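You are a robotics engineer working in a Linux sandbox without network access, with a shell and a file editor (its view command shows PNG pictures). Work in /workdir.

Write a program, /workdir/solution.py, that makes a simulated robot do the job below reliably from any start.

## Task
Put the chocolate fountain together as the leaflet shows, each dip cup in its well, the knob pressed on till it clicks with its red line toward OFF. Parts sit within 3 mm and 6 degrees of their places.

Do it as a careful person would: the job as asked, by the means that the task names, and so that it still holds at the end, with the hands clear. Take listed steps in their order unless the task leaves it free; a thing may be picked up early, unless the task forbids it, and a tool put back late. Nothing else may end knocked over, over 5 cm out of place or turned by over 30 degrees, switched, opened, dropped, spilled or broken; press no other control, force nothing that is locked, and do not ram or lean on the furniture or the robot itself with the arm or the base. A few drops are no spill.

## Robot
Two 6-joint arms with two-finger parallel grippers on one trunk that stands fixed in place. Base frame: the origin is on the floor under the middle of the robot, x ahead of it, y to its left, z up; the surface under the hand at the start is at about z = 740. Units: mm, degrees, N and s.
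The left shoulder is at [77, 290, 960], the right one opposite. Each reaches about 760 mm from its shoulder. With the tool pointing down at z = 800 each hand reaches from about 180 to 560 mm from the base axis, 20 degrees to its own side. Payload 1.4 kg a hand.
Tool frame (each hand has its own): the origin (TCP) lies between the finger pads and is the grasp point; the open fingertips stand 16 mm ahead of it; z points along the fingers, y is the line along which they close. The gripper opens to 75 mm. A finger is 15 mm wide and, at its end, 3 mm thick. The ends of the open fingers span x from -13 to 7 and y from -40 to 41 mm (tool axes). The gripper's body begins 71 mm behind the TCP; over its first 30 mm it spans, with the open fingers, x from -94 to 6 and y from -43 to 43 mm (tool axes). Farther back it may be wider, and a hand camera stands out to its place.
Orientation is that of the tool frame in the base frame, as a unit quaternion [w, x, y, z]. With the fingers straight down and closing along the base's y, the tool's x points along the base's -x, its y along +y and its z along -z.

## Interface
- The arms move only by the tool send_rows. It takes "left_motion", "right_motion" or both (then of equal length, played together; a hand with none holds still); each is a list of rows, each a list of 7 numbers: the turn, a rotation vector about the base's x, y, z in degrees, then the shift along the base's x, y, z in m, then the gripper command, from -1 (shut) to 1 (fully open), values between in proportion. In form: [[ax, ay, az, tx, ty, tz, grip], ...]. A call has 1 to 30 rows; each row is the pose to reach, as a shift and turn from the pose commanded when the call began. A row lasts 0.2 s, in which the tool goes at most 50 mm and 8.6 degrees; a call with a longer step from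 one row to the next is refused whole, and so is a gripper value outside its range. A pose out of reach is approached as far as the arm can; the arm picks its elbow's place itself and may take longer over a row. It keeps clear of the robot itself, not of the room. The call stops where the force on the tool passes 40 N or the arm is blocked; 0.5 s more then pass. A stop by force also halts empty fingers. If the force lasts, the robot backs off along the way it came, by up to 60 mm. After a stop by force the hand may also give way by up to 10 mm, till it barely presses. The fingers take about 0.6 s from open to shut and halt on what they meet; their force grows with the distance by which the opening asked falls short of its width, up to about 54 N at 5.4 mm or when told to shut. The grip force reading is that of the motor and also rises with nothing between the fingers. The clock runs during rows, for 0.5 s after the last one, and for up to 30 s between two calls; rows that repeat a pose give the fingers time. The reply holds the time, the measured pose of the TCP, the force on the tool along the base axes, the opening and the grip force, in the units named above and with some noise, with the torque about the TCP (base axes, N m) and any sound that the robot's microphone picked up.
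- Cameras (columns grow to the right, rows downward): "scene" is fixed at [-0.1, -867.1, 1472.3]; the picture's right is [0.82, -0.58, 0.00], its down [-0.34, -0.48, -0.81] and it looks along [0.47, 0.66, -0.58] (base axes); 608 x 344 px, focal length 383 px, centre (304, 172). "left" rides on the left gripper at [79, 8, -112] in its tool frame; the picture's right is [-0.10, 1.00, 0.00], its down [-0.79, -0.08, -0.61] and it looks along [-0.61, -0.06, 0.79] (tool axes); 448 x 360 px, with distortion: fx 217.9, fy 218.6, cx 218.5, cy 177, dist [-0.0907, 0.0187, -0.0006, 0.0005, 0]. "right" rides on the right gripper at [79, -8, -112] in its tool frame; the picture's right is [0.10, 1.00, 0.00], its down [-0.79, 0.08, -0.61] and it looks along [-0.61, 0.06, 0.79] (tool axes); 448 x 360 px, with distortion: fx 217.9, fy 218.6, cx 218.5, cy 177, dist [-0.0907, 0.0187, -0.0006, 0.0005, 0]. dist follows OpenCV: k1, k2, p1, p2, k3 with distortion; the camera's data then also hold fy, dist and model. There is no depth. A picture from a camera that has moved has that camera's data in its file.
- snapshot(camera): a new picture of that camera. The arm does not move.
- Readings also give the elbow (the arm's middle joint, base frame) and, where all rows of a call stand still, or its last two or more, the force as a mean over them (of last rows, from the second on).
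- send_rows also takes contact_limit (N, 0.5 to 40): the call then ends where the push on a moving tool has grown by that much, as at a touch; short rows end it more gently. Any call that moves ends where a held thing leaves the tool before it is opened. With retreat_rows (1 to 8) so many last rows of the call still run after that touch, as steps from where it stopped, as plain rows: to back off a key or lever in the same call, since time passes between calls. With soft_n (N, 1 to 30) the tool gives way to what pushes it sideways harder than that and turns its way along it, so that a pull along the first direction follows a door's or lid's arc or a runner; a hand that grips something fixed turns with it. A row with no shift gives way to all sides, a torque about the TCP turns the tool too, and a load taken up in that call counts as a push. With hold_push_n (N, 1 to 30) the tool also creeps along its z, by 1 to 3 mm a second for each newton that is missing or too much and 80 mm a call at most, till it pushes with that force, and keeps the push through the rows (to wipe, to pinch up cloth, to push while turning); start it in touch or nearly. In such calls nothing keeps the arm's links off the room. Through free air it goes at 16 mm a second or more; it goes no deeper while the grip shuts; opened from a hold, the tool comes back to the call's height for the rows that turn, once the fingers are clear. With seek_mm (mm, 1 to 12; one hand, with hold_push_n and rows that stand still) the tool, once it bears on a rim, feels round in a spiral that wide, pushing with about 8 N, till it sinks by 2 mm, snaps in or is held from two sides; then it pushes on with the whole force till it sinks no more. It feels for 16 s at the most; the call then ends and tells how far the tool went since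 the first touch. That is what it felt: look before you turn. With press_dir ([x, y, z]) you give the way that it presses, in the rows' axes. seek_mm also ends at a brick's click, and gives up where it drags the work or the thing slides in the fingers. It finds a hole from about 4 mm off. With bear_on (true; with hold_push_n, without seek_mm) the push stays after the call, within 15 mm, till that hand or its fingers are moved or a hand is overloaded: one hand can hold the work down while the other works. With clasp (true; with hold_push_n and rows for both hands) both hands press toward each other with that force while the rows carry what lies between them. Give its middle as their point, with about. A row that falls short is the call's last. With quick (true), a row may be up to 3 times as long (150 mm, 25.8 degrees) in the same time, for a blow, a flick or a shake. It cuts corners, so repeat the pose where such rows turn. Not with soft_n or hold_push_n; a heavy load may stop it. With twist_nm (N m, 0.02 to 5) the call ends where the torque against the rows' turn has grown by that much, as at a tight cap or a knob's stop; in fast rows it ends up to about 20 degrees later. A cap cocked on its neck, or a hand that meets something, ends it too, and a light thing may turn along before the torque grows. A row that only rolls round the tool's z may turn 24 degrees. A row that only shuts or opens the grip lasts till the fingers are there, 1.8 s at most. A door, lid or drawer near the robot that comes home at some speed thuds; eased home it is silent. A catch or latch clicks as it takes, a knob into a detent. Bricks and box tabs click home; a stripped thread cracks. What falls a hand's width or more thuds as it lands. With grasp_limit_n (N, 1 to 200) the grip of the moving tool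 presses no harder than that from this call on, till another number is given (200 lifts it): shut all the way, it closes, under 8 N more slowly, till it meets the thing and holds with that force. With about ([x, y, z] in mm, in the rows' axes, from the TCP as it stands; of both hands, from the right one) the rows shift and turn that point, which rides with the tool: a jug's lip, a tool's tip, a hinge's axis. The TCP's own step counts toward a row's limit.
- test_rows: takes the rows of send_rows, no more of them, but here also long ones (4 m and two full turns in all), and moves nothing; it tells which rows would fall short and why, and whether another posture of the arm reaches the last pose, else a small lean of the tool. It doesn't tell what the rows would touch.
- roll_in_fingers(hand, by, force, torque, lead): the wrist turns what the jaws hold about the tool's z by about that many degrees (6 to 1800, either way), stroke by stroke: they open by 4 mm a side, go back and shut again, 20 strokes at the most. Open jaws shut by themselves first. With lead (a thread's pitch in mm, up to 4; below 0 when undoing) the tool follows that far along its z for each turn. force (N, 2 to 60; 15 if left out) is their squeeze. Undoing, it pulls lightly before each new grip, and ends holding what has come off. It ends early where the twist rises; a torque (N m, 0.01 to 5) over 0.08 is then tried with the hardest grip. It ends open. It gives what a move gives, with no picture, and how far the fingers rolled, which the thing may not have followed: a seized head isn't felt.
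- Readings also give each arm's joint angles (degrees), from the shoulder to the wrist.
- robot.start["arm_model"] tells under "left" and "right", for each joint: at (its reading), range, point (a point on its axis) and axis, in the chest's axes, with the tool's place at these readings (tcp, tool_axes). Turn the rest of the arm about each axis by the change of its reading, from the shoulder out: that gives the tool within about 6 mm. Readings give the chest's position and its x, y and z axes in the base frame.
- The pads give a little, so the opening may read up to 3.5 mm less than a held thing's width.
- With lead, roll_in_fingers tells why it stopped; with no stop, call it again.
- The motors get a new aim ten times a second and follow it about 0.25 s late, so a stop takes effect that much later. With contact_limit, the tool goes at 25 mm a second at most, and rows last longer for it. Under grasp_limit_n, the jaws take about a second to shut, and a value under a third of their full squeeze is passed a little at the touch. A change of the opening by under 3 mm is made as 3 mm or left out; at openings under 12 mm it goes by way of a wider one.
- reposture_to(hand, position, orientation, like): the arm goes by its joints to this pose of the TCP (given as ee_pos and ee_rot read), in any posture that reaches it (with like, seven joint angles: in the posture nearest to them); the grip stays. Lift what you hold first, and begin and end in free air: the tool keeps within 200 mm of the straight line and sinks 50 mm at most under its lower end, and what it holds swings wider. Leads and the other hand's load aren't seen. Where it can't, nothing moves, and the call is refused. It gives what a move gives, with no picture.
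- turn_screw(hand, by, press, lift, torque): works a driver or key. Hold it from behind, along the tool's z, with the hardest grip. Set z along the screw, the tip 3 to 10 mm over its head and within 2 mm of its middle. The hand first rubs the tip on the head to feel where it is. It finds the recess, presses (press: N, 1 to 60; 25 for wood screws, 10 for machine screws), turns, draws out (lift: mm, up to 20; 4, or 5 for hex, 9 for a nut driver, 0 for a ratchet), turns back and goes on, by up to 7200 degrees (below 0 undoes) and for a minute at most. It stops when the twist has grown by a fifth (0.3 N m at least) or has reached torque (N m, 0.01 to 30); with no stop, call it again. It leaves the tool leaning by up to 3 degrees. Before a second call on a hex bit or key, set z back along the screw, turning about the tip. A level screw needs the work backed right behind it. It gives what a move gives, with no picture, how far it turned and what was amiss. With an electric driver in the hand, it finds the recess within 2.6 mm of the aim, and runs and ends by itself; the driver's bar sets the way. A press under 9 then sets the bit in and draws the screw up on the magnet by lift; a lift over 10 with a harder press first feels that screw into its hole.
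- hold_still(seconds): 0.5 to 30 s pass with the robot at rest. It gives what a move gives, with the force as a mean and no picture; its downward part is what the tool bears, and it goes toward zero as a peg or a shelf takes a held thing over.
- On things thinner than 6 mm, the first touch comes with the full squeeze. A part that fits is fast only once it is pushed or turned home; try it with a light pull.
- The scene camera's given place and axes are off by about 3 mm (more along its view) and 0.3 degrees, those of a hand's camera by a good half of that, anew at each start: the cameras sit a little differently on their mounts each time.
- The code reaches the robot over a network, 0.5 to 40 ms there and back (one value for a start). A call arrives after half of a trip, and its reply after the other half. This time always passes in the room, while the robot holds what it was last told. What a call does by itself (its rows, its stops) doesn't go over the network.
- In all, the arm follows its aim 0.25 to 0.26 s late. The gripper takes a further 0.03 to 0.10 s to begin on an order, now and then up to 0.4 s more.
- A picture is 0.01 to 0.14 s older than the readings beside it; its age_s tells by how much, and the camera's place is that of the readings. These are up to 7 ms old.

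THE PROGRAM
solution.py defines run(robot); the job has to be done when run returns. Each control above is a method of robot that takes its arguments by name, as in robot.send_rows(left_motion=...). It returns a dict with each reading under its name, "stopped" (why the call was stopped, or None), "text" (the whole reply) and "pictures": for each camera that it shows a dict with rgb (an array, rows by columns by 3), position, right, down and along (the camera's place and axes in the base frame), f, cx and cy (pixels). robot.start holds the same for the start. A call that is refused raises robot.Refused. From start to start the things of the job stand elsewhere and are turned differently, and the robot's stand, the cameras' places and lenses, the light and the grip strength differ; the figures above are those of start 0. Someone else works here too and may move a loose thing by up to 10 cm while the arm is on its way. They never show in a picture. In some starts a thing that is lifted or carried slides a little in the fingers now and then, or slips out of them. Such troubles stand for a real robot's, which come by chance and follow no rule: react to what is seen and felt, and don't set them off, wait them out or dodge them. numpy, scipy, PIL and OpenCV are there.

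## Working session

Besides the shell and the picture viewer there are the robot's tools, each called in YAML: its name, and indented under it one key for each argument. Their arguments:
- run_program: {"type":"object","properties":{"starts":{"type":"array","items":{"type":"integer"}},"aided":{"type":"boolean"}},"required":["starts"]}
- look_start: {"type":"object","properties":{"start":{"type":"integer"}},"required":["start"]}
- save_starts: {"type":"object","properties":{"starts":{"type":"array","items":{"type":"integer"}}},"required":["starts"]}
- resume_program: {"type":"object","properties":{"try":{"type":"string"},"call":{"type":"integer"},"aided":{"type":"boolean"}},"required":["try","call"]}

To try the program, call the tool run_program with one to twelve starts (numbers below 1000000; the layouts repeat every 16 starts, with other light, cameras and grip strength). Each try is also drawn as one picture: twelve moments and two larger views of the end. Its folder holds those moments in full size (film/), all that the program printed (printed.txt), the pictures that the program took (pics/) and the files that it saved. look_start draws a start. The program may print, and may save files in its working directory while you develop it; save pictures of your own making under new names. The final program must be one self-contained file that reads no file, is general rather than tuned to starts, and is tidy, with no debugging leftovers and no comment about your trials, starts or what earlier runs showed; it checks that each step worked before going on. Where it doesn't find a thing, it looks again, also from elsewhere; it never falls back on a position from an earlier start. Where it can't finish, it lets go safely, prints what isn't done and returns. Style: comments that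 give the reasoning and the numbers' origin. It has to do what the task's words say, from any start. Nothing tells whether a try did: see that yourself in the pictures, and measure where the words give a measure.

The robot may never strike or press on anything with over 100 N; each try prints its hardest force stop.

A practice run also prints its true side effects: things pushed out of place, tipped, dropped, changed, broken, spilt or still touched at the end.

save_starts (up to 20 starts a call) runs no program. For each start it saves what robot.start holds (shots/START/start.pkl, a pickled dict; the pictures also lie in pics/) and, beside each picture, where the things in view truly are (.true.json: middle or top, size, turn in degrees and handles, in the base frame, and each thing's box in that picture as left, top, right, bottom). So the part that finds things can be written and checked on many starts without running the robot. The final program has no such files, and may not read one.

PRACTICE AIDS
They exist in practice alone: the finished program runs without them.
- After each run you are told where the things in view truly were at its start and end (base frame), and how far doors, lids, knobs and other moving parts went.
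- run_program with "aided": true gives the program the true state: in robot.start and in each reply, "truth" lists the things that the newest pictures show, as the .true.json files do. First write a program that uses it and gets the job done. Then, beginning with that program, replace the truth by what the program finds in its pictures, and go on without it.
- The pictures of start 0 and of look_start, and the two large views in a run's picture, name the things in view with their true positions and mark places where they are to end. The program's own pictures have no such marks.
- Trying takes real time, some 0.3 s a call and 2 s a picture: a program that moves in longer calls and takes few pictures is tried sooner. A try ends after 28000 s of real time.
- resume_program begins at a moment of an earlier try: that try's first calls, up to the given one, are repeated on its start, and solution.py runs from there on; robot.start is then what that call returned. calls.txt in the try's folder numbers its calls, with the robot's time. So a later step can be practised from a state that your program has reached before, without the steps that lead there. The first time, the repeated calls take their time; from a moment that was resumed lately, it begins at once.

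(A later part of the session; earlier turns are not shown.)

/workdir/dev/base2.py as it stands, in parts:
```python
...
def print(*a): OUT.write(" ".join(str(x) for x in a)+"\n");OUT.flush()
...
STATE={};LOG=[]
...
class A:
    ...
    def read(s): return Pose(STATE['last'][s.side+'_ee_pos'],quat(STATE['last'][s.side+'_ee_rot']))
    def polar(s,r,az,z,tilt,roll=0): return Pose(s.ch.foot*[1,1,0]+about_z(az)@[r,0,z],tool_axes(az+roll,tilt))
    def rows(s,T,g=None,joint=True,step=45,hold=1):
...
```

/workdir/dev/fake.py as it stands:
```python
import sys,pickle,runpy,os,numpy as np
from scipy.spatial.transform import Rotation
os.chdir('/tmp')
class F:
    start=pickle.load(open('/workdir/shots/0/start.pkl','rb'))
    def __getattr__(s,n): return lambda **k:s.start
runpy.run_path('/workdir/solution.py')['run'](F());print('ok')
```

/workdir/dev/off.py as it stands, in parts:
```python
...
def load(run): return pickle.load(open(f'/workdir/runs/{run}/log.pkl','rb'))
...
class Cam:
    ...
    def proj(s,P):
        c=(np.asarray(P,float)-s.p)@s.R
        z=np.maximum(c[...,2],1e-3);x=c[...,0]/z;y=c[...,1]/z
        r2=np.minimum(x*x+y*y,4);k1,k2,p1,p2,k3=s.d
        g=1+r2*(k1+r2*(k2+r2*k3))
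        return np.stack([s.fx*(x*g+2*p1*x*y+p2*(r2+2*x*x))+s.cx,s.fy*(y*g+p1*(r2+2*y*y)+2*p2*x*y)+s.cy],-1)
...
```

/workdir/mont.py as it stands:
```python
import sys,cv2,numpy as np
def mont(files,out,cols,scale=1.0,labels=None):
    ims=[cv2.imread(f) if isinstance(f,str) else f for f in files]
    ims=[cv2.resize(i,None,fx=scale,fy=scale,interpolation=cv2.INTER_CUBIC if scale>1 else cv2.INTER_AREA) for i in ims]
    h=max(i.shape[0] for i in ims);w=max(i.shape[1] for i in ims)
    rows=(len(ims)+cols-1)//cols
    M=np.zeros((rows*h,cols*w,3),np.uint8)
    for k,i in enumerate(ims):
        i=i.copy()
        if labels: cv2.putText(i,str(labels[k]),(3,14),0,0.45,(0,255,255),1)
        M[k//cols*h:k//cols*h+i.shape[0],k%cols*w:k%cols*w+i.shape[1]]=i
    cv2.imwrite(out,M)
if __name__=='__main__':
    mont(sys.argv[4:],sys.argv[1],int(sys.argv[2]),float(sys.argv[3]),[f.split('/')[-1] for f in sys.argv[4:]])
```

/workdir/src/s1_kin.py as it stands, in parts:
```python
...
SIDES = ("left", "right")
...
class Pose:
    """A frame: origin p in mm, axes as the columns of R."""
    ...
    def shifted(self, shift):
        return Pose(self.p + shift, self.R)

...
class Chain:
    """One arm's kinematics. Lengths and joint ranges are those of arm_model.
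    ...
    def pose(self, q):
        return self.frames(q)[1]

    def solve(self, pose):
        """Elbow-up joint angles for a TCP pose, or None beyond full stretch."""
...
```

```bash
cd /workdir/dev; cat > leaf.py <<'E'
from off import *
import json,glob
def runname(s): return ('008' if s<28 else '009')+f'_start{s}'
def alltruth(s):
    T={}
    for e in load(runname(s)):
        for t in e['truth']: T[(t['name'],round(t['centre'][1]/40) if 'short' in t['name'] else 0)]=t
    for f in glob.glob(f'../shots/{s%16}/pics/*.true.json'):
        for t in json.load(open(f))['things']:
            if 'leaf' in t['name']: T.setdefault((t['name'],0),t)
    return T
if __name__=='__main__':
  ims=[]
  for s in range(16,32):
    L=load(runname(s));T=alltruth(s)
    lf=T.get(('fountain leaflet',0));print(s,lf and (lf['centre'],lf['yaw']))
    c=np.array(lf['centre'],float);yaw=np.radians(lf['yaw']+90)
    fw=np.array([np.cos(yaw),np.sin(yaw),0]);rt=np.array([np.sin(yaw),-np.cos(yaw),0])
    foot=c*[1,1,0]+[0,0,740]-96*fw;up=fw*np.sin(np.radians(27))+np.array([0,0,np.cos(np.radians(27))])
    U,V=np.meshgrid(np.arange(-225,225,1.),np.arange(310,-20,-1.))
    P=foot+U[...,None]*rt+V[...,None]*up;best=None
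    for e in L[1:17]:
        cam=Cam(e['pic']);uv=cam.proj(P).astype(np.float32)
        m=np.ones((360,448),np.uint8);m[140:,110:340]=0
        ok=cv2.remap(m,uv[...,0],uv[...,1],0)*((P-cam.p)@cam.R[:,2]>10)
        sc=ok[200:,225:].mean()+.3*ok.mean()-np.linalg.norm(cam.p-P[260,330])/2000
        if best is None or sc>best[0]: best=(sc,cv2.remap(cam.rgb[...,::-1],uv[...,0],uv[...,1],cv2.INTER_CUBIC))
    ims.append(best[1])
  mont(ims,'../v/a.png',4,1,list(range(16,32)))
E
python3 leaf.py
```

```text
16 ([729.0, 72.0, 873.0], -90.0)
17 ([775.0, 44.0, 873.0], -84.0)
18 NoneTraceback (most recent call last):
  File "/workdir/dev/leaf.py", line 17, in <module>
    c=np.array(lf['centre'],float);yaw=np.radians(lf['yaw']+90)
               ~~^^^^^^^^^^
TypeError: 'NoneType' object is not subscriptable
```

View /workdir/v/a.png

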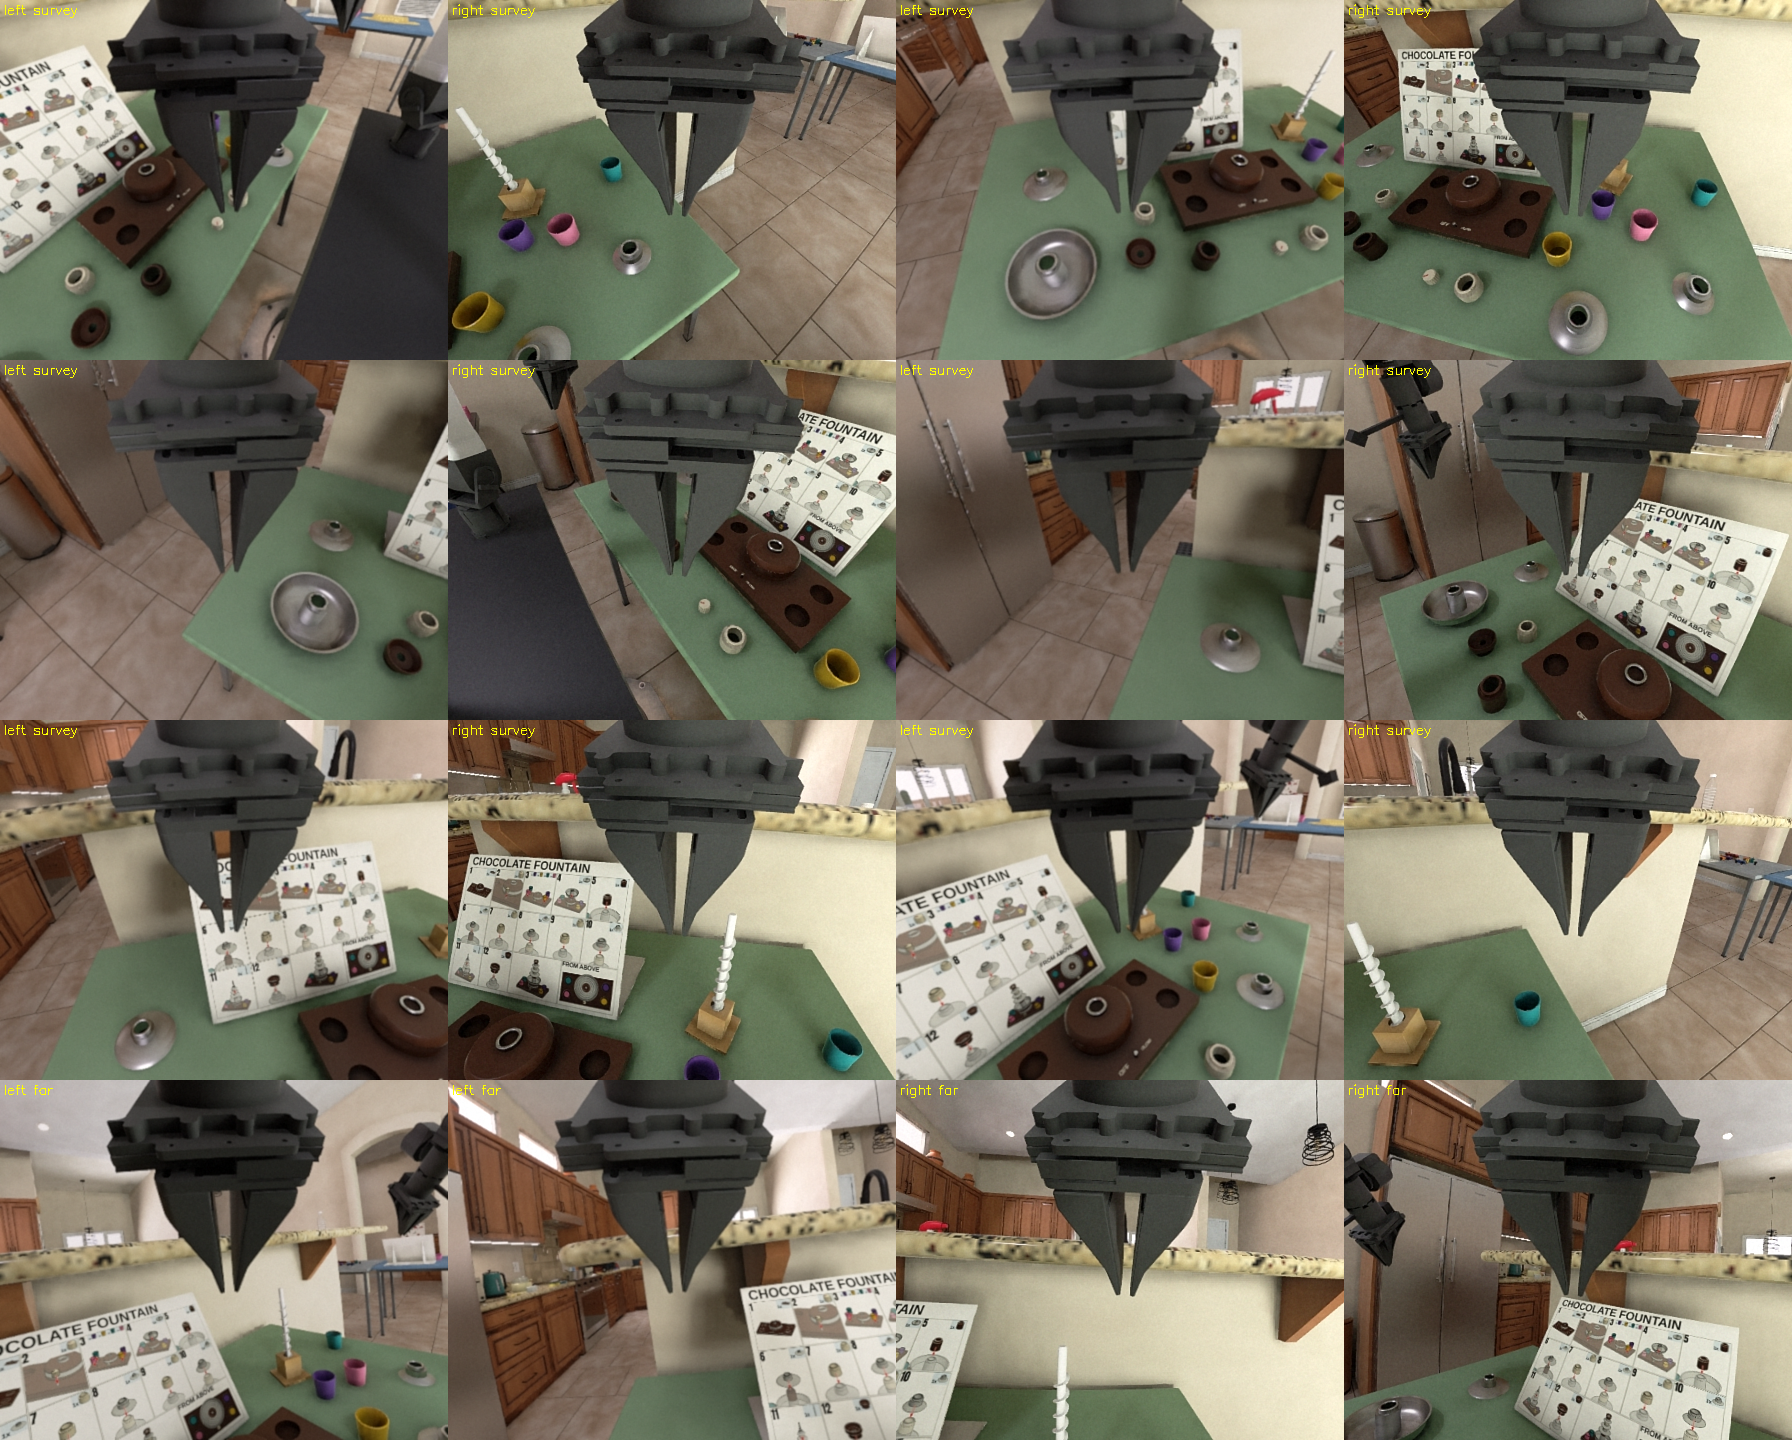

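```bash
cd /workdir/dev; sed -i "s/lf=T.get(('fountain leaflet',0));/lf=T.get(('fountain leaflet',0)) or dict(centre=[760,60,873],yaw=-90);/" leaf.py; python3 leaf.py
```

```text
16 ([729.0, 72.0, 873.0], -90.0)
17 ([775.0, 44.0, 873.0], -84.0)
18 ([760, 60, 873], -90)
19 ([740.0, 10.0, 873.0], -91.0)
20 ([752.0, -15.0, 873.0], -95.0)
21 ([746.0, -24.0, 873.0], -96.0)
22 ([795.0, -45.0, 873.0], -85.0)
23 ([745.0, -29.0, 873.0], -90.0)
24 ([773.0, 25.0, 873.0], -83.0)
25 ([749.0, -59.0, 873.0], -82.0)
26 ([775.0, 19.0, 873.0], -84.0)
27 ([718.0, 36.0, 873.0], -92.0)
28 ([766.0, -148.0, 873.0], -95.0)
29 ([761.0, -52.0, 873.0], -94.0)
30 ([753.0, -151.0, 873.0], -95.0)
31 ([762.0, -281.0, 873.0], -93.0)
```

View /workdir/v/a.png

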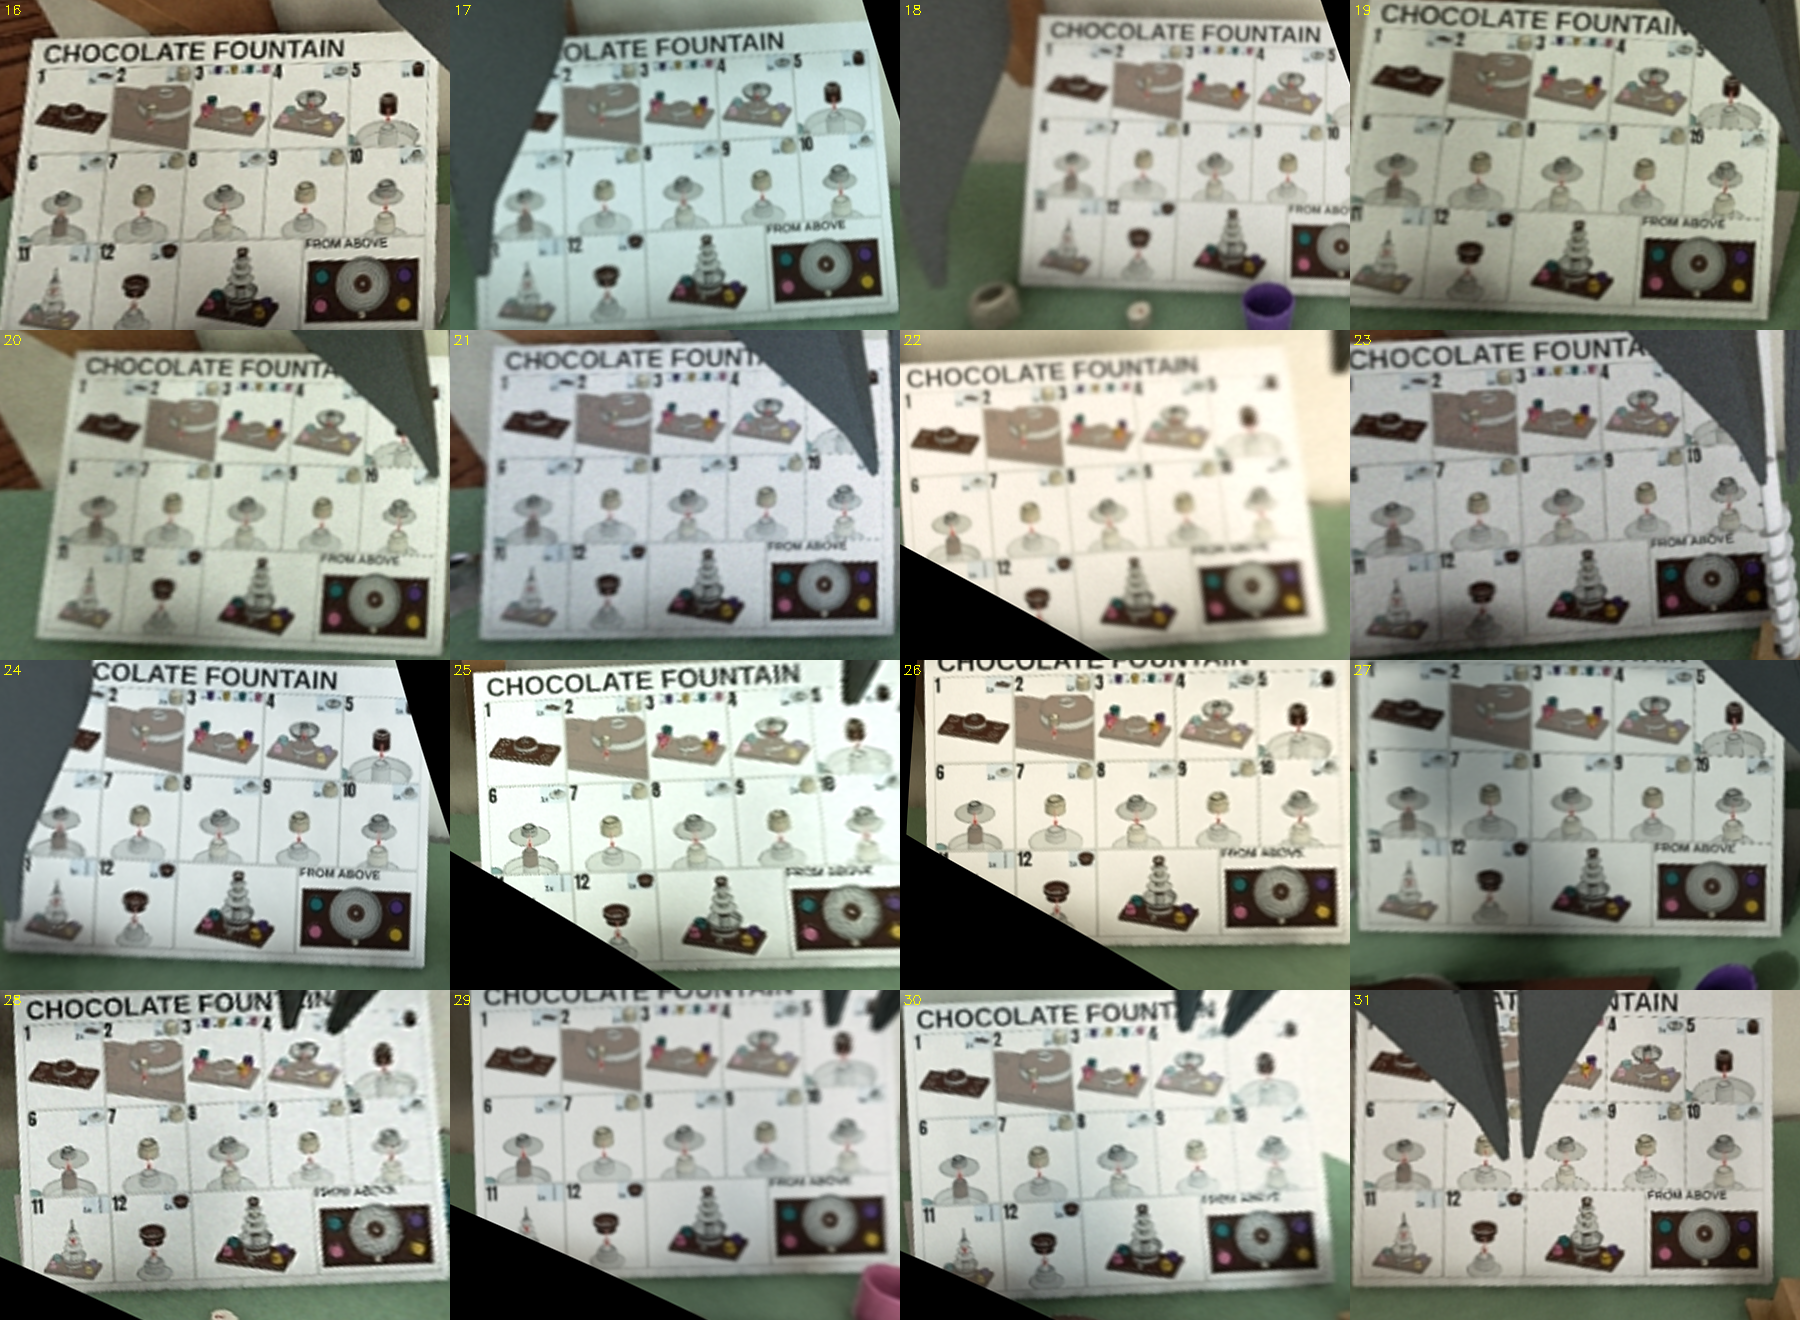

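```bash
cd /workdir/dev; cat > e6.py <<'E'
def run(robot):
    L=A(robot,'left');R=A(robot,'right');rec=[];rng=np.random.default_rng(1)
    def go(TL,TR,tag,hold=1,joint=False):
        a,b=L.rows(TL,None,joint,45,hold),R.rows(TR,None,joint,45,hold);n=max(len(a),len(b));a+=[a[-1]]*(n-len(a));b+=[b[-1]]*(n-len(b))
        r=STATE['last']=robot.send_rows(left_motion=a,right_motion=b);L.aim=TL;R.aim=TR
        for X in (L,R): rec.append(dict(tag=tag,side=X.side,cmd=(X.aim.p,X.aim.R),read=(X.read().p,X.read().R),F=r[X.side+'_force'],M=r[X.side+'_moment'],t=r['clock'],stop=r['stopped']))
    for r,z,t in [(520,900,35),(400,860,10),(600,1060,55)]:
        TL,TR=L.polar(r,-15,z,t),R.polar(r,15,z,t)
        go(TL,TR,'arrive',joint=True)
        for i in range(4): go(TL,TR,'same')
        for ax in range(3):
            for s in list(range(1,7))+list(range(5,-7,-1)):
                d=np.eye(3)[ax]*s*(2 if ax==2 else 1);go(TL.shifted(d),TR.shifted(d),'ramp%d'%ax)
            go(TL,TR,'back')
        for i in range(12):
            d=rng.normal(size=3)*[8,8,15];go(TL.shifted(d),TR.shifted(d),'rand')
    pickle.dump(rec,open('rec.pkl','wb'))
E
cat ../src/s1_kin.py base2.py e6.py > ../solution.py; python3 fake.py
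```

```text
ok
```

run_program:
  starts: [16]
  aided: true

```text
start 16: the program ran to its end; ended at 215 s after 222 calls; force stops 0; side effects: none; picture: runs/010_start16/film.png
truly, at the start (base frame, mm): fountain base middle [504.0, -23.0, 777.0], turned -93.0 degrees; fountain basin middle [408.0, 392.0, 769.0], turned -115.0 degrees; long tower sleeve middle [366.0, 130.0, 762.0], turned 65.0 degrees; large fountain tier middle [644.0, 407.0, 756.0], turned -152.0 degrees; short tower sleeve middle [484.0, 204.0, 755.0], turned 178.0 degrees; medium fountain tier middle [325.0, -284.0, 756.0], turned 108.0 degrees; short tower sleeve middle [338.0, -97.0, 755.0], turned 59.0 degrees; small fountain tier middle [397.0, -472.0, 756.0], turned -35.0 degrees; fountain auger middle [653.0, -320.0, 864.0], turned -113.0 degrees; fountain crown middle [401.0, 238.0, 753.0], turned 143.0 degrees; pink dip cup middle [506.0, -383.0, 763.0], turned -25.0 degrees; teal dip cup middle [621.0, -531.0, 763.0], turned -4.0 degrees; yellow dip cup middle [426.0, -230.0, 763.0], turned 7.0 degrees; purple dip cup middle [545.0, -301.0, 763.0], turned -55.0 degrees; control knob middle [342.0, -19.0, 749.0], turned -53.0 degrees; fountain leaflet middle [729.0, 72.0, 873.0], turned -90.0 degrees
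truly, at the end (base frame, mm): fountain base middle [504.0, -23.0, 777.0], turned -93.0 degrees; fountain basin middle [408.0, 392.0, 769.0], turned -115.0 degrees; long tower sleeve middle [366.0, 130.0, 762.0], turned 65.0 degrees; large fountain tier middle [644.0, 407.0, 756.0], turned -152.0 degrees; short tower sleeve middle [484.0, 204.0, 755.0], turned 178.0 degrees; medium fountain tier middle [325.0, -284.0, 756.0], turned 108.0 degrees; short tower sleeve middle [338.0, -97.0, 755.0], turned 59.0 degrees; small fountain tier middle [397.0, -472.0, 756.0], turned -35.0 degrees; fountain auger middle [653.0, -320.0, 864.0], turned -113.0 degrees; fountain crown middle [401.0, 238.0, 753.0], turned 143.0 degrees; pink dip cup middle [506.0, -383.0, 763.0], turned -25.0 degrees; teal dip cup middle [621.0, -531.0, 763.0], turned -4.0 degrees; yellow dip cup middle [426.0, -230.0, 763.0], turned 7.0 degrees; purple dip cup middle [545.0, -301.0, 763.0], turned -55.0 degrees; control knob middle [342.0, -19.0, 749.0], turned -53.0 degrees; fountain leaflet middle [729.0, 72.0, 873.0], turned -90.0 degrees
```

```bash
cd /workdir/dev; cat > an6.py <<'E'
import sys;sys.path.insert(0,'../src')
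from s1_kin import *
import pickle
np.set_printoptions(precision=2,suppress=True,linewidth=200,formatter={'float':lambda x:'%6.2f'%x})
rec=pickle.load(open('../runs/010_start16/rec.pkl','rb'))
ch={'left':Chain([60,300,960]),'right':Chain([60,-300,960])}
R=[r for r in rec if r['side']=='right'][:74];T0=Pose(*R[0]['cmd']);q0=ch['right'].solve(T0);print(q0)
for r in R:
    c,m=Pose(*r['cmd']),Pose(*r['read']);qc,qm=ch['right'].solve(c),ch['right'].solve(m)
    print(r['tag'].ljust(6),c.p-T0.p,m.p-T0.p,'|',qc-q0,qm-q0)
E
python3 an6.py
```

```text
[ 15.00  35.09  81.02  28.89  -0.00   0.00]
arrive [  0.00   0.00   0.00] [ -1.88  -0.69   1.10] | [  0.00   0.00   0.00   0.00   0.00   0.00] [ -0.02  -0.42   0.37   0.17   0.09  -0.30]
same   [  0.00   0.00   0.00] [ -1.98  -0.39   1.10] | [  0.00   0.00   0.00   0.00   0.00   0.00] [  0.01  -0.42   0.37   0.17   0.10  -0.38]
same   [  0.00   0.00   0.00] [ -1.98  -0.39   1.20] | [  0.00   0.00   0.00   0.00   0.00   0.00] [  0.01  -0.42   0.35   0.19   0.10  -0.38]
same   [  0.00   0.00   0.00] [ -1.98  -0.39   1.20] | [  0.00   0.00   0.00   0.00   0.00   0.00] [  0.02  -0.43   0.36   0.19   0.07  -0.27]
same   [  0.00   0.00   0.00] [ -1.88  -0.39   1.20] | [  0.00   0.00   0.00   0.00   0.00   0.00] [  0.01  -0.41   0.33   0.20   0.07  -0.27]
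ramp0  [  1.00   0.00   0.00] [  0.12   0.01   1.20] | [ -0.03   0.22  -0.36   0.14   0.02  -0.03] [  0.00  -0.02  -0.24   0.28   0.06  -0.29]
ramp0  [  2.00   0.00   0.00] [  1.22   0.91   1.50] | [ -0.06   0.45  -0.72   0.28   0.04  -0.05] [  0.09   0.09  -0.40   0.11  -0.01  -0.23]
ramp0  [  3.00   0.00   0.00] [  2.72   0.71   1.60] | [ -0.10   0.67  -1.08   0.42   0.06  -0.08] [  0.02   0.29  -0.69   0.06   0.01  -0.30]
ramp0  [  4.00   0.00   0.00] [  3.72   0.41   1.30] | [ -0.13   0.89  -1.45   0.56   0.07  -0.10] [ -0.05   0.51  -0.98   0.12   0.05  -0.36]
ramp0  [  5.00   0.00   0.00] [  3.62   0.61   1.30] | [ -0.16   1.12  -1.82   0.70   0.09  -0.13] [ -0.02   0.50  -0.96   0.12   0.04  -0.33]
ramp0  [  6.00   0.00   0.00] [  6.02   0.81   2.20] | [ -0.19   1.35  -2.19   0.84   0.11  -0.16] [ -0.11   0.91  -1.79   0.41   0.18  -0.38]
ramp0  [  5.00   0.00   0.00] [  5.92   0.81   2.30] | [ -0.16   1.12  -1.82   0.70   0.09  -0.13] [ -0.11   0.88  -1.77   0.41   0.18  -0.37]
ramp0  [  4.00   0.00   0.00] [  4.72   0.81   1.00] | [ -0.13   0.89  -1.45   0.56   0.07  -0.10] [ -0.03   0.77  -1.34   0.22   0.05  -0.34]
ramp0  [  3.00   0.00   0.00] [  3.12   0.41  -1.40] | [ -0.10   0.67  -1.08   0.42   0.06  -0.08] [ -0.05   0.91  -1.22   0.46   0.10  -0.31]
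ramp0  [  2.00   0.00   0.00] [  3.12   0.41  -1.40] | [ -0.06   0.45  -0.72   0.28   0.04  -0.05] [ -0.05   0.91  -1.22   0.46   0.10  -0.31]
ramp0  [  1.00   0.00   0.00] [  1.22   0.41  -3.30] | [ -0.03   0.22  -0.36   0.14   0.02  -0.03] [  0.00   0.67  -0.43   0.02   0.08  -0.26]
ramp0  [  0.00   0.00   0.00] [  0.12   0.11  -3.30] | [  0.00   0.00   0.00   0.00   0.00   0.00] [ -0.00   0.50  -0.20   0.07   0.14  -0.37]
ramp0  [ -1.00   0.00   0.00] [ -1.28  -0.39  -4.00] | [  0.03  -0.22   0.36  -0.14  -0.02   0.03] [ -0.02   0.31   0.22  -0.02   0.12  -0.26]
ramp0  [ -2.00   0.00   0.00] [ -2.38  -0.09  -3.50] | [  0.06  -0.44   0.71  -0.27  -0.04   0.05] [  0.05   0.03   0.56  -0.11   0.12  -0.33]
ramp0  [ -3.00   0.00   0.00] [ -3.08  -0.29  -3.80] | [  0.10  -0.66   1.07  -0.41  -0.06   0.08] [  0.05  -0.12   0.88  -0.28   0.12  -0.33]
ramp0  [ -4.00   0.00   0.00] [ -4.28  -0.49  -3.90] | [  0.13  -0.88   1.42  -0.54  -0.07   0.11] [  0.06  -0.27   1.09  -0.20   0.13  -0.30]
ramp0  [ -5.00   0.00   0.00] [ -5.18  -0.79  -3.60] | [  0.16  -1.10   1.77  -0.67  -0.09   0.13] [  0.05  -0.62   1.64  -0.54   0.12  -0.32]
ramp0  [ -6.00   0.00   0.00] [ -6.68  -0.59  -3.50] | [  0.20  -1.32   2.12  -0.80  -0.11   0.16] [  0.13  -0.94   2.13  -0.71   0.08  -0.26]
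back   [  0.00   0.00   0.00] [ -0.18   0.21   3.30] | [  0.00   0.00   0.00   0.00   0.00   0.00] [  0.02  -0.57   0.35  -0.26   0.08  -0.16]
ramp1  [  0.00   1.00   0.00] [  0.62   0.91   2.80] | [  0.12   0.06  -0.10   0.04  -0.07   0.10] [  0.08  -0.33   0.08  -0.23   0.04  -0.12]
ramp1  [  0.00   2.00   0.00] [  0.52   0.91   2.30] | [  0.24   0.12  -0.19   0.07  -0.14   0.20] [  0.12  -0.23  -0.02  -0.11  -0.08  -0.11]
ramp1  [  0.00   3.00   0.00] [  0.02   2.01   1.70] | [  0.36   0.18  -0.29   0.11  -0.21   0.29] [  0.22  -0.25   0.16  -0.27   0.01  -0.10]
ramp1  [  0.00   4.00   0.00] [  0.82   3.31   1.70] | [  0.48   0.24  -0.39   0.15  -0.28   0.39] [  0.36  -0.08  -0.07  -0.32  -0.09   0.00]
ramp1  [  0.00   5.00   0.00] [  0.52   4.31   1.60] | [  0.60   0.30  -0.49   0.19  -0.34   0.49] [  0.49  -0.08  -0.04  -0.35  -0.16   0.11]
ramp1  [  0.00   6.00   0.00] [  0.42   4.81   1.60] | [  0.72   0.37  -0.59   0.23  -0.41   0.59] [  0.55  -0.07  -0.06  -0.34  -0.20   0.16]
ramp1  [  0.00   5.00   0.00] [  0.52   4.51   1.70] | [  0.60   0.30  -0.49   0.19  -0.34   0.49] [  0.51  -0.07  -0.08  -0.32  -0.18   0.13]
ramp1  [  0.00   4.00   0.00] [  0.62   4.31   1.70] | [  0.48   0.24  -0.39   0.15  -0.28   0.39] [  0.48  -0.06  -0.10  -0.31  -0.16   0.11]
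ramp1  [  0.00   3.00   0.00] [  1.02   3.31   1.90] | [  0.36   0.18  -0.29   0.11  -0.21   0.29] [  0.39  -0.04  -0.19  -0.24  -0.25   0.11]
ramp1  [  0.00   2.00   0.00] [  0.62   3.01   1.40] | [  0.24   0.12  -0.19   0.07  -0.14   0.20] [  0.37  -0.01  -0.18  -0.13  -0.22   0.10]
ramp1  [  0.00   1.00   0.00] [  0.72   2.41   1.10] | [  0.12   0.06  -0.10   0.04  -0.07   0.10] [  0.29  -0.01  -0.11  -0.21  -0.22   0.15]
ramp1  [  0.00   0.00   0.00] [  0.92   1.71   1.20] | [  0.00   0.00   0.00   0.00   0.00   0.00] [  0.20  -0.01  -0.12  -0.19  -0.16   0.08]
ramp1  [  0.00  -1.00   0.00] [  1.02   1.31   1.10] | [ -0.12  -0.06   0.10  -0.04   0.07  -0.10] [  0.15  -0.01  -0.11  -0.21  -0.13   0.04]
ramp1  [  0.00  -2.00   0.00] [  1.42   0.11   1.10] | [ -0.24  -0.12   0.19  -0.07   0.14  -0.20] [  0.04   0.02  -0.16  -0.17  -0.18  -0.09]
ramp1  [  0.00  -3.00   0.00] [  0.82  -1.39  -0.10] | [ -0.36  -0.18   0.28  -0.11   0.21  -0.30] [ -0.09   0.04  -0.01  -0.11  -0.18  -0.22]
ramp1  [  0.00  -4.00   0.00] [  0.82  -2.59  -0.40] | [ -0.48  -0.23   0.38  -0.14   0.28  -0.39] [ -0.24  -0.01   0.15  -0.21  -0.10  -0.34]
ramp1  [  0.00  -5.00   0.00] [  0.52  -4.09  -1.40] | [ -0.60  -0.29   0.47  -0.18   0.35  -0.49] [ -0.41  -0.00   0.30  -0.24   0.01  -0.47]
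ramp1  [  0.00  -6.00   0.00] [  0.62  -4.59  -1.40] | [ -0.72  -0.35   0.56  -0.21   0.41  -0.59] [ -0.43  -0.00   0.30  -0.23  -0.12  -0.41]
back   [  0.00   0.00   0.00] [ -0.08  -2.09  -1.50] | [  0.00   0.00   0.00   0.00   0.00   0.00] [ -0.15  -0.01   0.35  -0.27  -0.14  -0.25]
ramp2  [  0.00   0.00   2.00] [  0.32  -1.99  -0.30] | [  0.00  -0.10  -0.30   0.40   0.00   0.00] [ -0.15  -0.09   0.26  -0.24  -0.15  -0.27]
ramp2  [  0.00   0.00   4.00] [  0.82  -1.49   1.80] | [  0.00  -0.20  -0.61   0.81   0.00   0.00] [ -0.11  -0.06  -0.29   0.27  -0.18  -0.23]
ramp2  [  0.00   0.00   6.00] [  0.62  -1.89   2.20] | [  0.00  -0.29  -0.93   1.22   0.00   0.00] [ -0.20   0.05  -0.66   0.77   0.05  -0.36]
ramp2  [  0.00   0.00   8.00] [  0.32  -0.69   4.10] | [  0.00  -0.38  -1.24   1.62   0.00   0.00] [ -0.01  -0.03  -0.98   1.18  -0.17  -0.23]
ramp2  [  0.00   0.00  10.00] [ -0.08  -0.49   5.40] | [  0.00  -0.47  -1.57   2.03   0.00   0.00] [  0.02  -0.07  -1.25   1.61  -0.18  -0.20]
ramp2  [  0.00   0.00  12.00] [  0.12  -0.69   7.00] | [  0.00  -0.55  -1.89   2.44   0.00   0.00] [ -0.01  -0.11  -1.56   1.95  -0.16  -0.23]
ramp2  [  0.00   0.00  10.00] [  0.02  -0.79   6.80] | [  0.00  -0.47  -1.57   2.03   0.00   0.00] [ -0.01  -0.13  -1.48   1.90  -0.16  -0.24]
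ramp2  [  0.00   0.00   8.00] [  0.42  -0.59   6.50] | [  0.00  -0.38  -1.24   1.62   0.00   0.00] [  0.00  -0.11  -1.41   1.69  -0.18  -0.23]
ramp2  [  0.00   0.00   6.00] [  0.42  -0.29   5.10] | [  0.00  -0.29  -0.93   1.22   0.00   0.00] [  0.04  -0.02  -1.21   1.42  -0.20  -0.20]
ramp2  [  0.00   0.00   4.00] [  0.32  -0.19   4.50] | [  0.00  -0.20  -0.61   0.81   0.00   0.00] [  0.06  -0.10  -0.91   1.08  -0.23  -0.19]
ramp2  [  0.00   0.00   2.00] [  0.12  -0.19   2.60] | [  0.00  -0.10  -0.30   0.40   0.00   0.00] [  0.02   0.02  -0.70   0.84  -0.08  -0.18]
ramp2  [  0.00   0.00   0.00] [  0.42  -0.19   1.60] | [  0.00   0.00   0.00   0.00   0.00   0.00] [  0.02  -0.07  -0.22   0.20  -0.10  -0.20]
ramp2  [  0.00   0.00  -2.00] [  0.02   0.01  -0.70] | [  0.00   0.10   0.30  -0.40   0.00   0.00] [  0.05   0.06   0.06  -0.10  -0.11  -0.17]
ramp2  [  0.00   0.00  -4.00] [  0.42  -0.29  -1.10] | [  0.00   0.21   0.60  -0.80   0.00   0.00] [ -0.03  -0.04   0.40  -0.58   0.02  -0.21]
ramp2  [  0.00   0.00  -6.00] [ -0.28  -0.29  -3.80] | [  0.00   0.32   0.89  -1.20   0.00   0.00] [  0.03   0.05   0.84  -0.98  -0.11  -0.19]
ramp2  [  0.00   0.00  -8.00] [  0.22  -0.29  -4.20] | [  0.00   0.43   1.17  -1.60   0.00   0.00] [ -0.02   0.08   0.93  -1.23   0.01  -0.21]
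ramp2  [  0.00   0.00 -10.00] [  0.72  -0.09  -5.70] | [  0.00   0.54   1.46  -2.00   0.00   0.00] [  0.03   0.18   1.18  -1.70  -0.17  -0.11]
ramp2  [  0.00   0.00 -12.00] [  0.22  -0.09  -7.20] | [  0.00   0.66   1.74  -2.39   0.00   0.00] [  0.05   0.08   1.74  -2.27  -0.16  -0.20]
back   [  0.00   0.00   0.00] [ -0.58  -0.29  -3.10] | [  0.00   0.00   0.00   0.00   0.00   0.00] [  0.03   0.15   0.42  -0.40  -0.05  -0.28]
rand   [  2.76   6.57   4.96] [  4.22   5.91   8.10] | [  0.69   0.79  -2.43   1.64  -0.40   0.57] [  0.61   0.35  -2.14   1.08  -0.40   0.26]
rand   [-10.43   7.24   6.70] [-10.98   6.81   1.10] | [  1.23  -2.18   1.93   0.26  -0.70   1.01] [  1.17  -1.56   1.99   0.19  -0.54   0.73]
rand   [ -4.30   4.65   5.47] [ -5.68   5.81   6.70] | [  0.70  -0.94   0.24   0.70  -0.40   0.57] [  0.91  -1.40   0.78   0.41  -0.56   0.66]
rand   [  2.35   0.23   8.20] [  2.22   1.51  10.60] | [ -0.05   0.16  -2.16   2.00   0.03  -0.04] [  0.23  -0.26  -1.85   1.67  -0.44   0.12]
rand   [ -5.89  -1.30  -7.23] [ -6.78  -0.69 -10.90] | [  0.03  -0.97   3.25  -2.28  -0.02   0.03] [  0.25  -0.50   3.13  -2.09  -0.46   0.19]
rand   [  4.79   0.32  -4.39] [  5.92   0.91  -1.40] | [ -0.11   1.31  -1.11  -0.20   0.07  -0.09] [  0.05   0.92  -0.89  -0.69  -0.36  -0.04]
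rand   [ -6.26  -2.06   0.12] [ -7.08  -2.29  -5.80] | [ -0.05  -1.50   2.38  -0.88   0.03  -0.04] [  0.06  -0.86   2.48  -0.96  -0.30  -0.07]
rand   [ -2.20  10.35  15.10] [ -0.88  10.51  16.00] | [  1.31  -0.51  -2.67   3.19  -0.75   1.08] [  1.28  -0.73  -2.29   2.44  -0.67   0.86]
rand   [-21.69 -15.11  -2.62] [-22.18 -14.79  -7.90] | [ -1.18  -5.34   9.04  -3.70   0.68  -0.97] [ -1.01  -4.55   8.75  -3.44   0.31  -0.95]
rand   [ -3.38   1.71   3.26] [ -2.38   0.61   5.90] | [  0.32  -0.81   0.54   0.27  -0.18   0.26] [  0.19  -1.24   0.86  -0.19  -0.18   0.04]
rand   [ 16.94  -8.90  -5.66] [ 16.82  -7.39  -5.20] | [ -1.57   3.62  -4.63   1.02   0.90  -1.28] [ -1.28   3.40  -4.24   0.54   0.44  -1.09]
rand   [ 16.34   5.17   9.95] [ 16.72   2.91   9.40] | [  0.09   3.68  -8.33   4.65  -0.05   0.08] [ -0.12   3.47  -7.77   4.10  -0.04  -0.32]
```

```bash
cd /workdir/dev; cat >> an6.py <<'E'
print()
for side in SIDES:
  for b in range(3):
    R=[r for r in rec if r['side']==side][74*b:74*b+74];C=np.array([ch[side].solve(Pose(*r['cmd'])) for r in R]);M=np.array([ch[side].solve(Pose(*r['read'])) for r in R])
    out=[];res=np.zeros((73,6))
    for j in range(6):
        best=min((np.std(np.clip(M[:-1,j],C[1:,j]+s-d,C[1:,j]+s+d)-M[1:,j]),d,s) for d in np.arange(0,1,.02) for s in np.arange(-.5,.5,.02));out.append(best)
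        res[:,j]=np.clip(M[:-1,j],C[1:,j]+best[2]-best[1],C[1:,j]+best[2]+best[1])-M[1:,j]
    out=np.array(out);pe=np.array([ch[side].pose(m+e).p-ch[side].pose(m).p for m,e in zip(M[1:],res)])
    print(side[0],b,'sd',out[:,0],'band',out[:,1],'sag',out[:,2],'xyz',pe.std(0))
E
python3 an6.py | tail -7
```

```text
l 0 sd [  0.05   0.08   0.17   0.12   0.06   0.06] band [  0.16   0.46   0.30   0.32   0.32   0.28] sag [  0.04   0.06   0.00   0.08  -0.04   0.00] xyz [  0.51   0.45   0.79]
l 1 sd [  0.05   0.07   0.14   0.10   0.04   0.05] band [  0.16   0.46   0.26   0.24   0.24   0.22] sag [  0.08  -0.12   0.26  -0.22  -0.16   0.18] xyz [  0.53   0.39   0.51]
l 2 sd [  0.06   0.14   0.25   0.16   0.09   0.05] band [  0.18   0.58   0.32   0.34   0.34   0.24] sag [  0.08   0.14  -0.28   0.30  -0.24  -0.08] xyz [  0.42   0.46   1.12]
r 0 sd [  0.05   0.08   0.13   0.11   0.08   0.06] band [  0.18   0.48   0.28   0.34   0.28   0.22] sag [  0.06   0.06   0.08  -0.14  -0.14  -0.12] xyz [  0.50   0.42   0.79]
r 1 sd [  0.06   0.08   0.11   0.11   0.05   0.06] band [  0.16   0.42   0.26   0.32   0.24   0.22] sag [ -0.02   0.08  -0.10   0.12   0.12  -0.06] xyz [  0.51   0.41   0.52]
r 2 sd [  0.05   0.19   0.38   0.19   0.09   0.05] band [  0.18   0.40   0.24   0.26   0.24   0.20] sag [ -0.06   0.20  -0.26   0.10   0.08  -0.16] xyz [  0.61   0.46   1.93]
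```

```bash
cd /workdir/dev; python3 -c "
from off import *
L=load('005_start0');print([(i,e['tag']) for i,e in enumerate(L)])
L=load('007_start0');print([(i,e['tag']) for i,e in enumerate(L)])
"; ls ../start0/pics ../pics | head -30
```

```text
[(0, 'shaft'), (1, 'shaft'), (2, 'shaft'), (3, 'shaft'), (4, 'boss'), (5, 'boss'), (6, 'long tower sleeve'), (7, 'long tower sleeve'), (8, 'long tower sleeve'), (9, 'fountain crown'), (10, 'fountain crown'), (11, 'fountain crown'), (12, 'fountain basin'), (13, 'fountain basin'), (14, 'fountain basin'), (15, 'large fountain tier'), (16, 'large fountain tier'), (17, 'control knob'), (18, 'control knob'), (19, 'control knob'), (20, 'short tower sleeve'), (21, 'short tower sleeve'), (22, 'short tower sleeve'), (23, 'yellow dip cup'), (24, 'yellow dip cup'), (25, 'yellow dip cup'), (26, 'medium fountain tier'), (27, 'medium fountain tier'), (28, 'medium fountain tier'), (29, 'small fountain tier'), (30, 'small fountain tier'), (31, 'small fountain tier'), (32, 'auger'), (33, 'auger'), (34, 'auger')]
[(0, 'g1'), (1, 'g0.5'), (2, 'g0'), (3, 'g-0.5'), (4, 'g-1'), (5, 'side'), (6, 'side'), (7, 'side')]
../pics:

../start0/pics:
000_left.json
000_left.png
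000_right.json
000_right.png
000_scene.json
000_scene.png
```

```bash
cd /workdir/dev; python3 -c "
from off import *
L=load('005_start0');M=load('007_start0')
f=lambda e:(255*(e['pic']['rgb'][::-1,::-1,::-1]/255.)**.7).astype(np.uint8)
a=[cv2.resize(f(L[i])[180:360,112:336],None,fx=2,fy=2,interpolation=cv2.INTER_CUBIC) for i in (0,1,2,3,4,17,18,19)]
mont(a+[f(L[i]) for i in (32,33,34)]+[f(M[5])],'../v/a.png',4)
"
```

```text
(no output)
```

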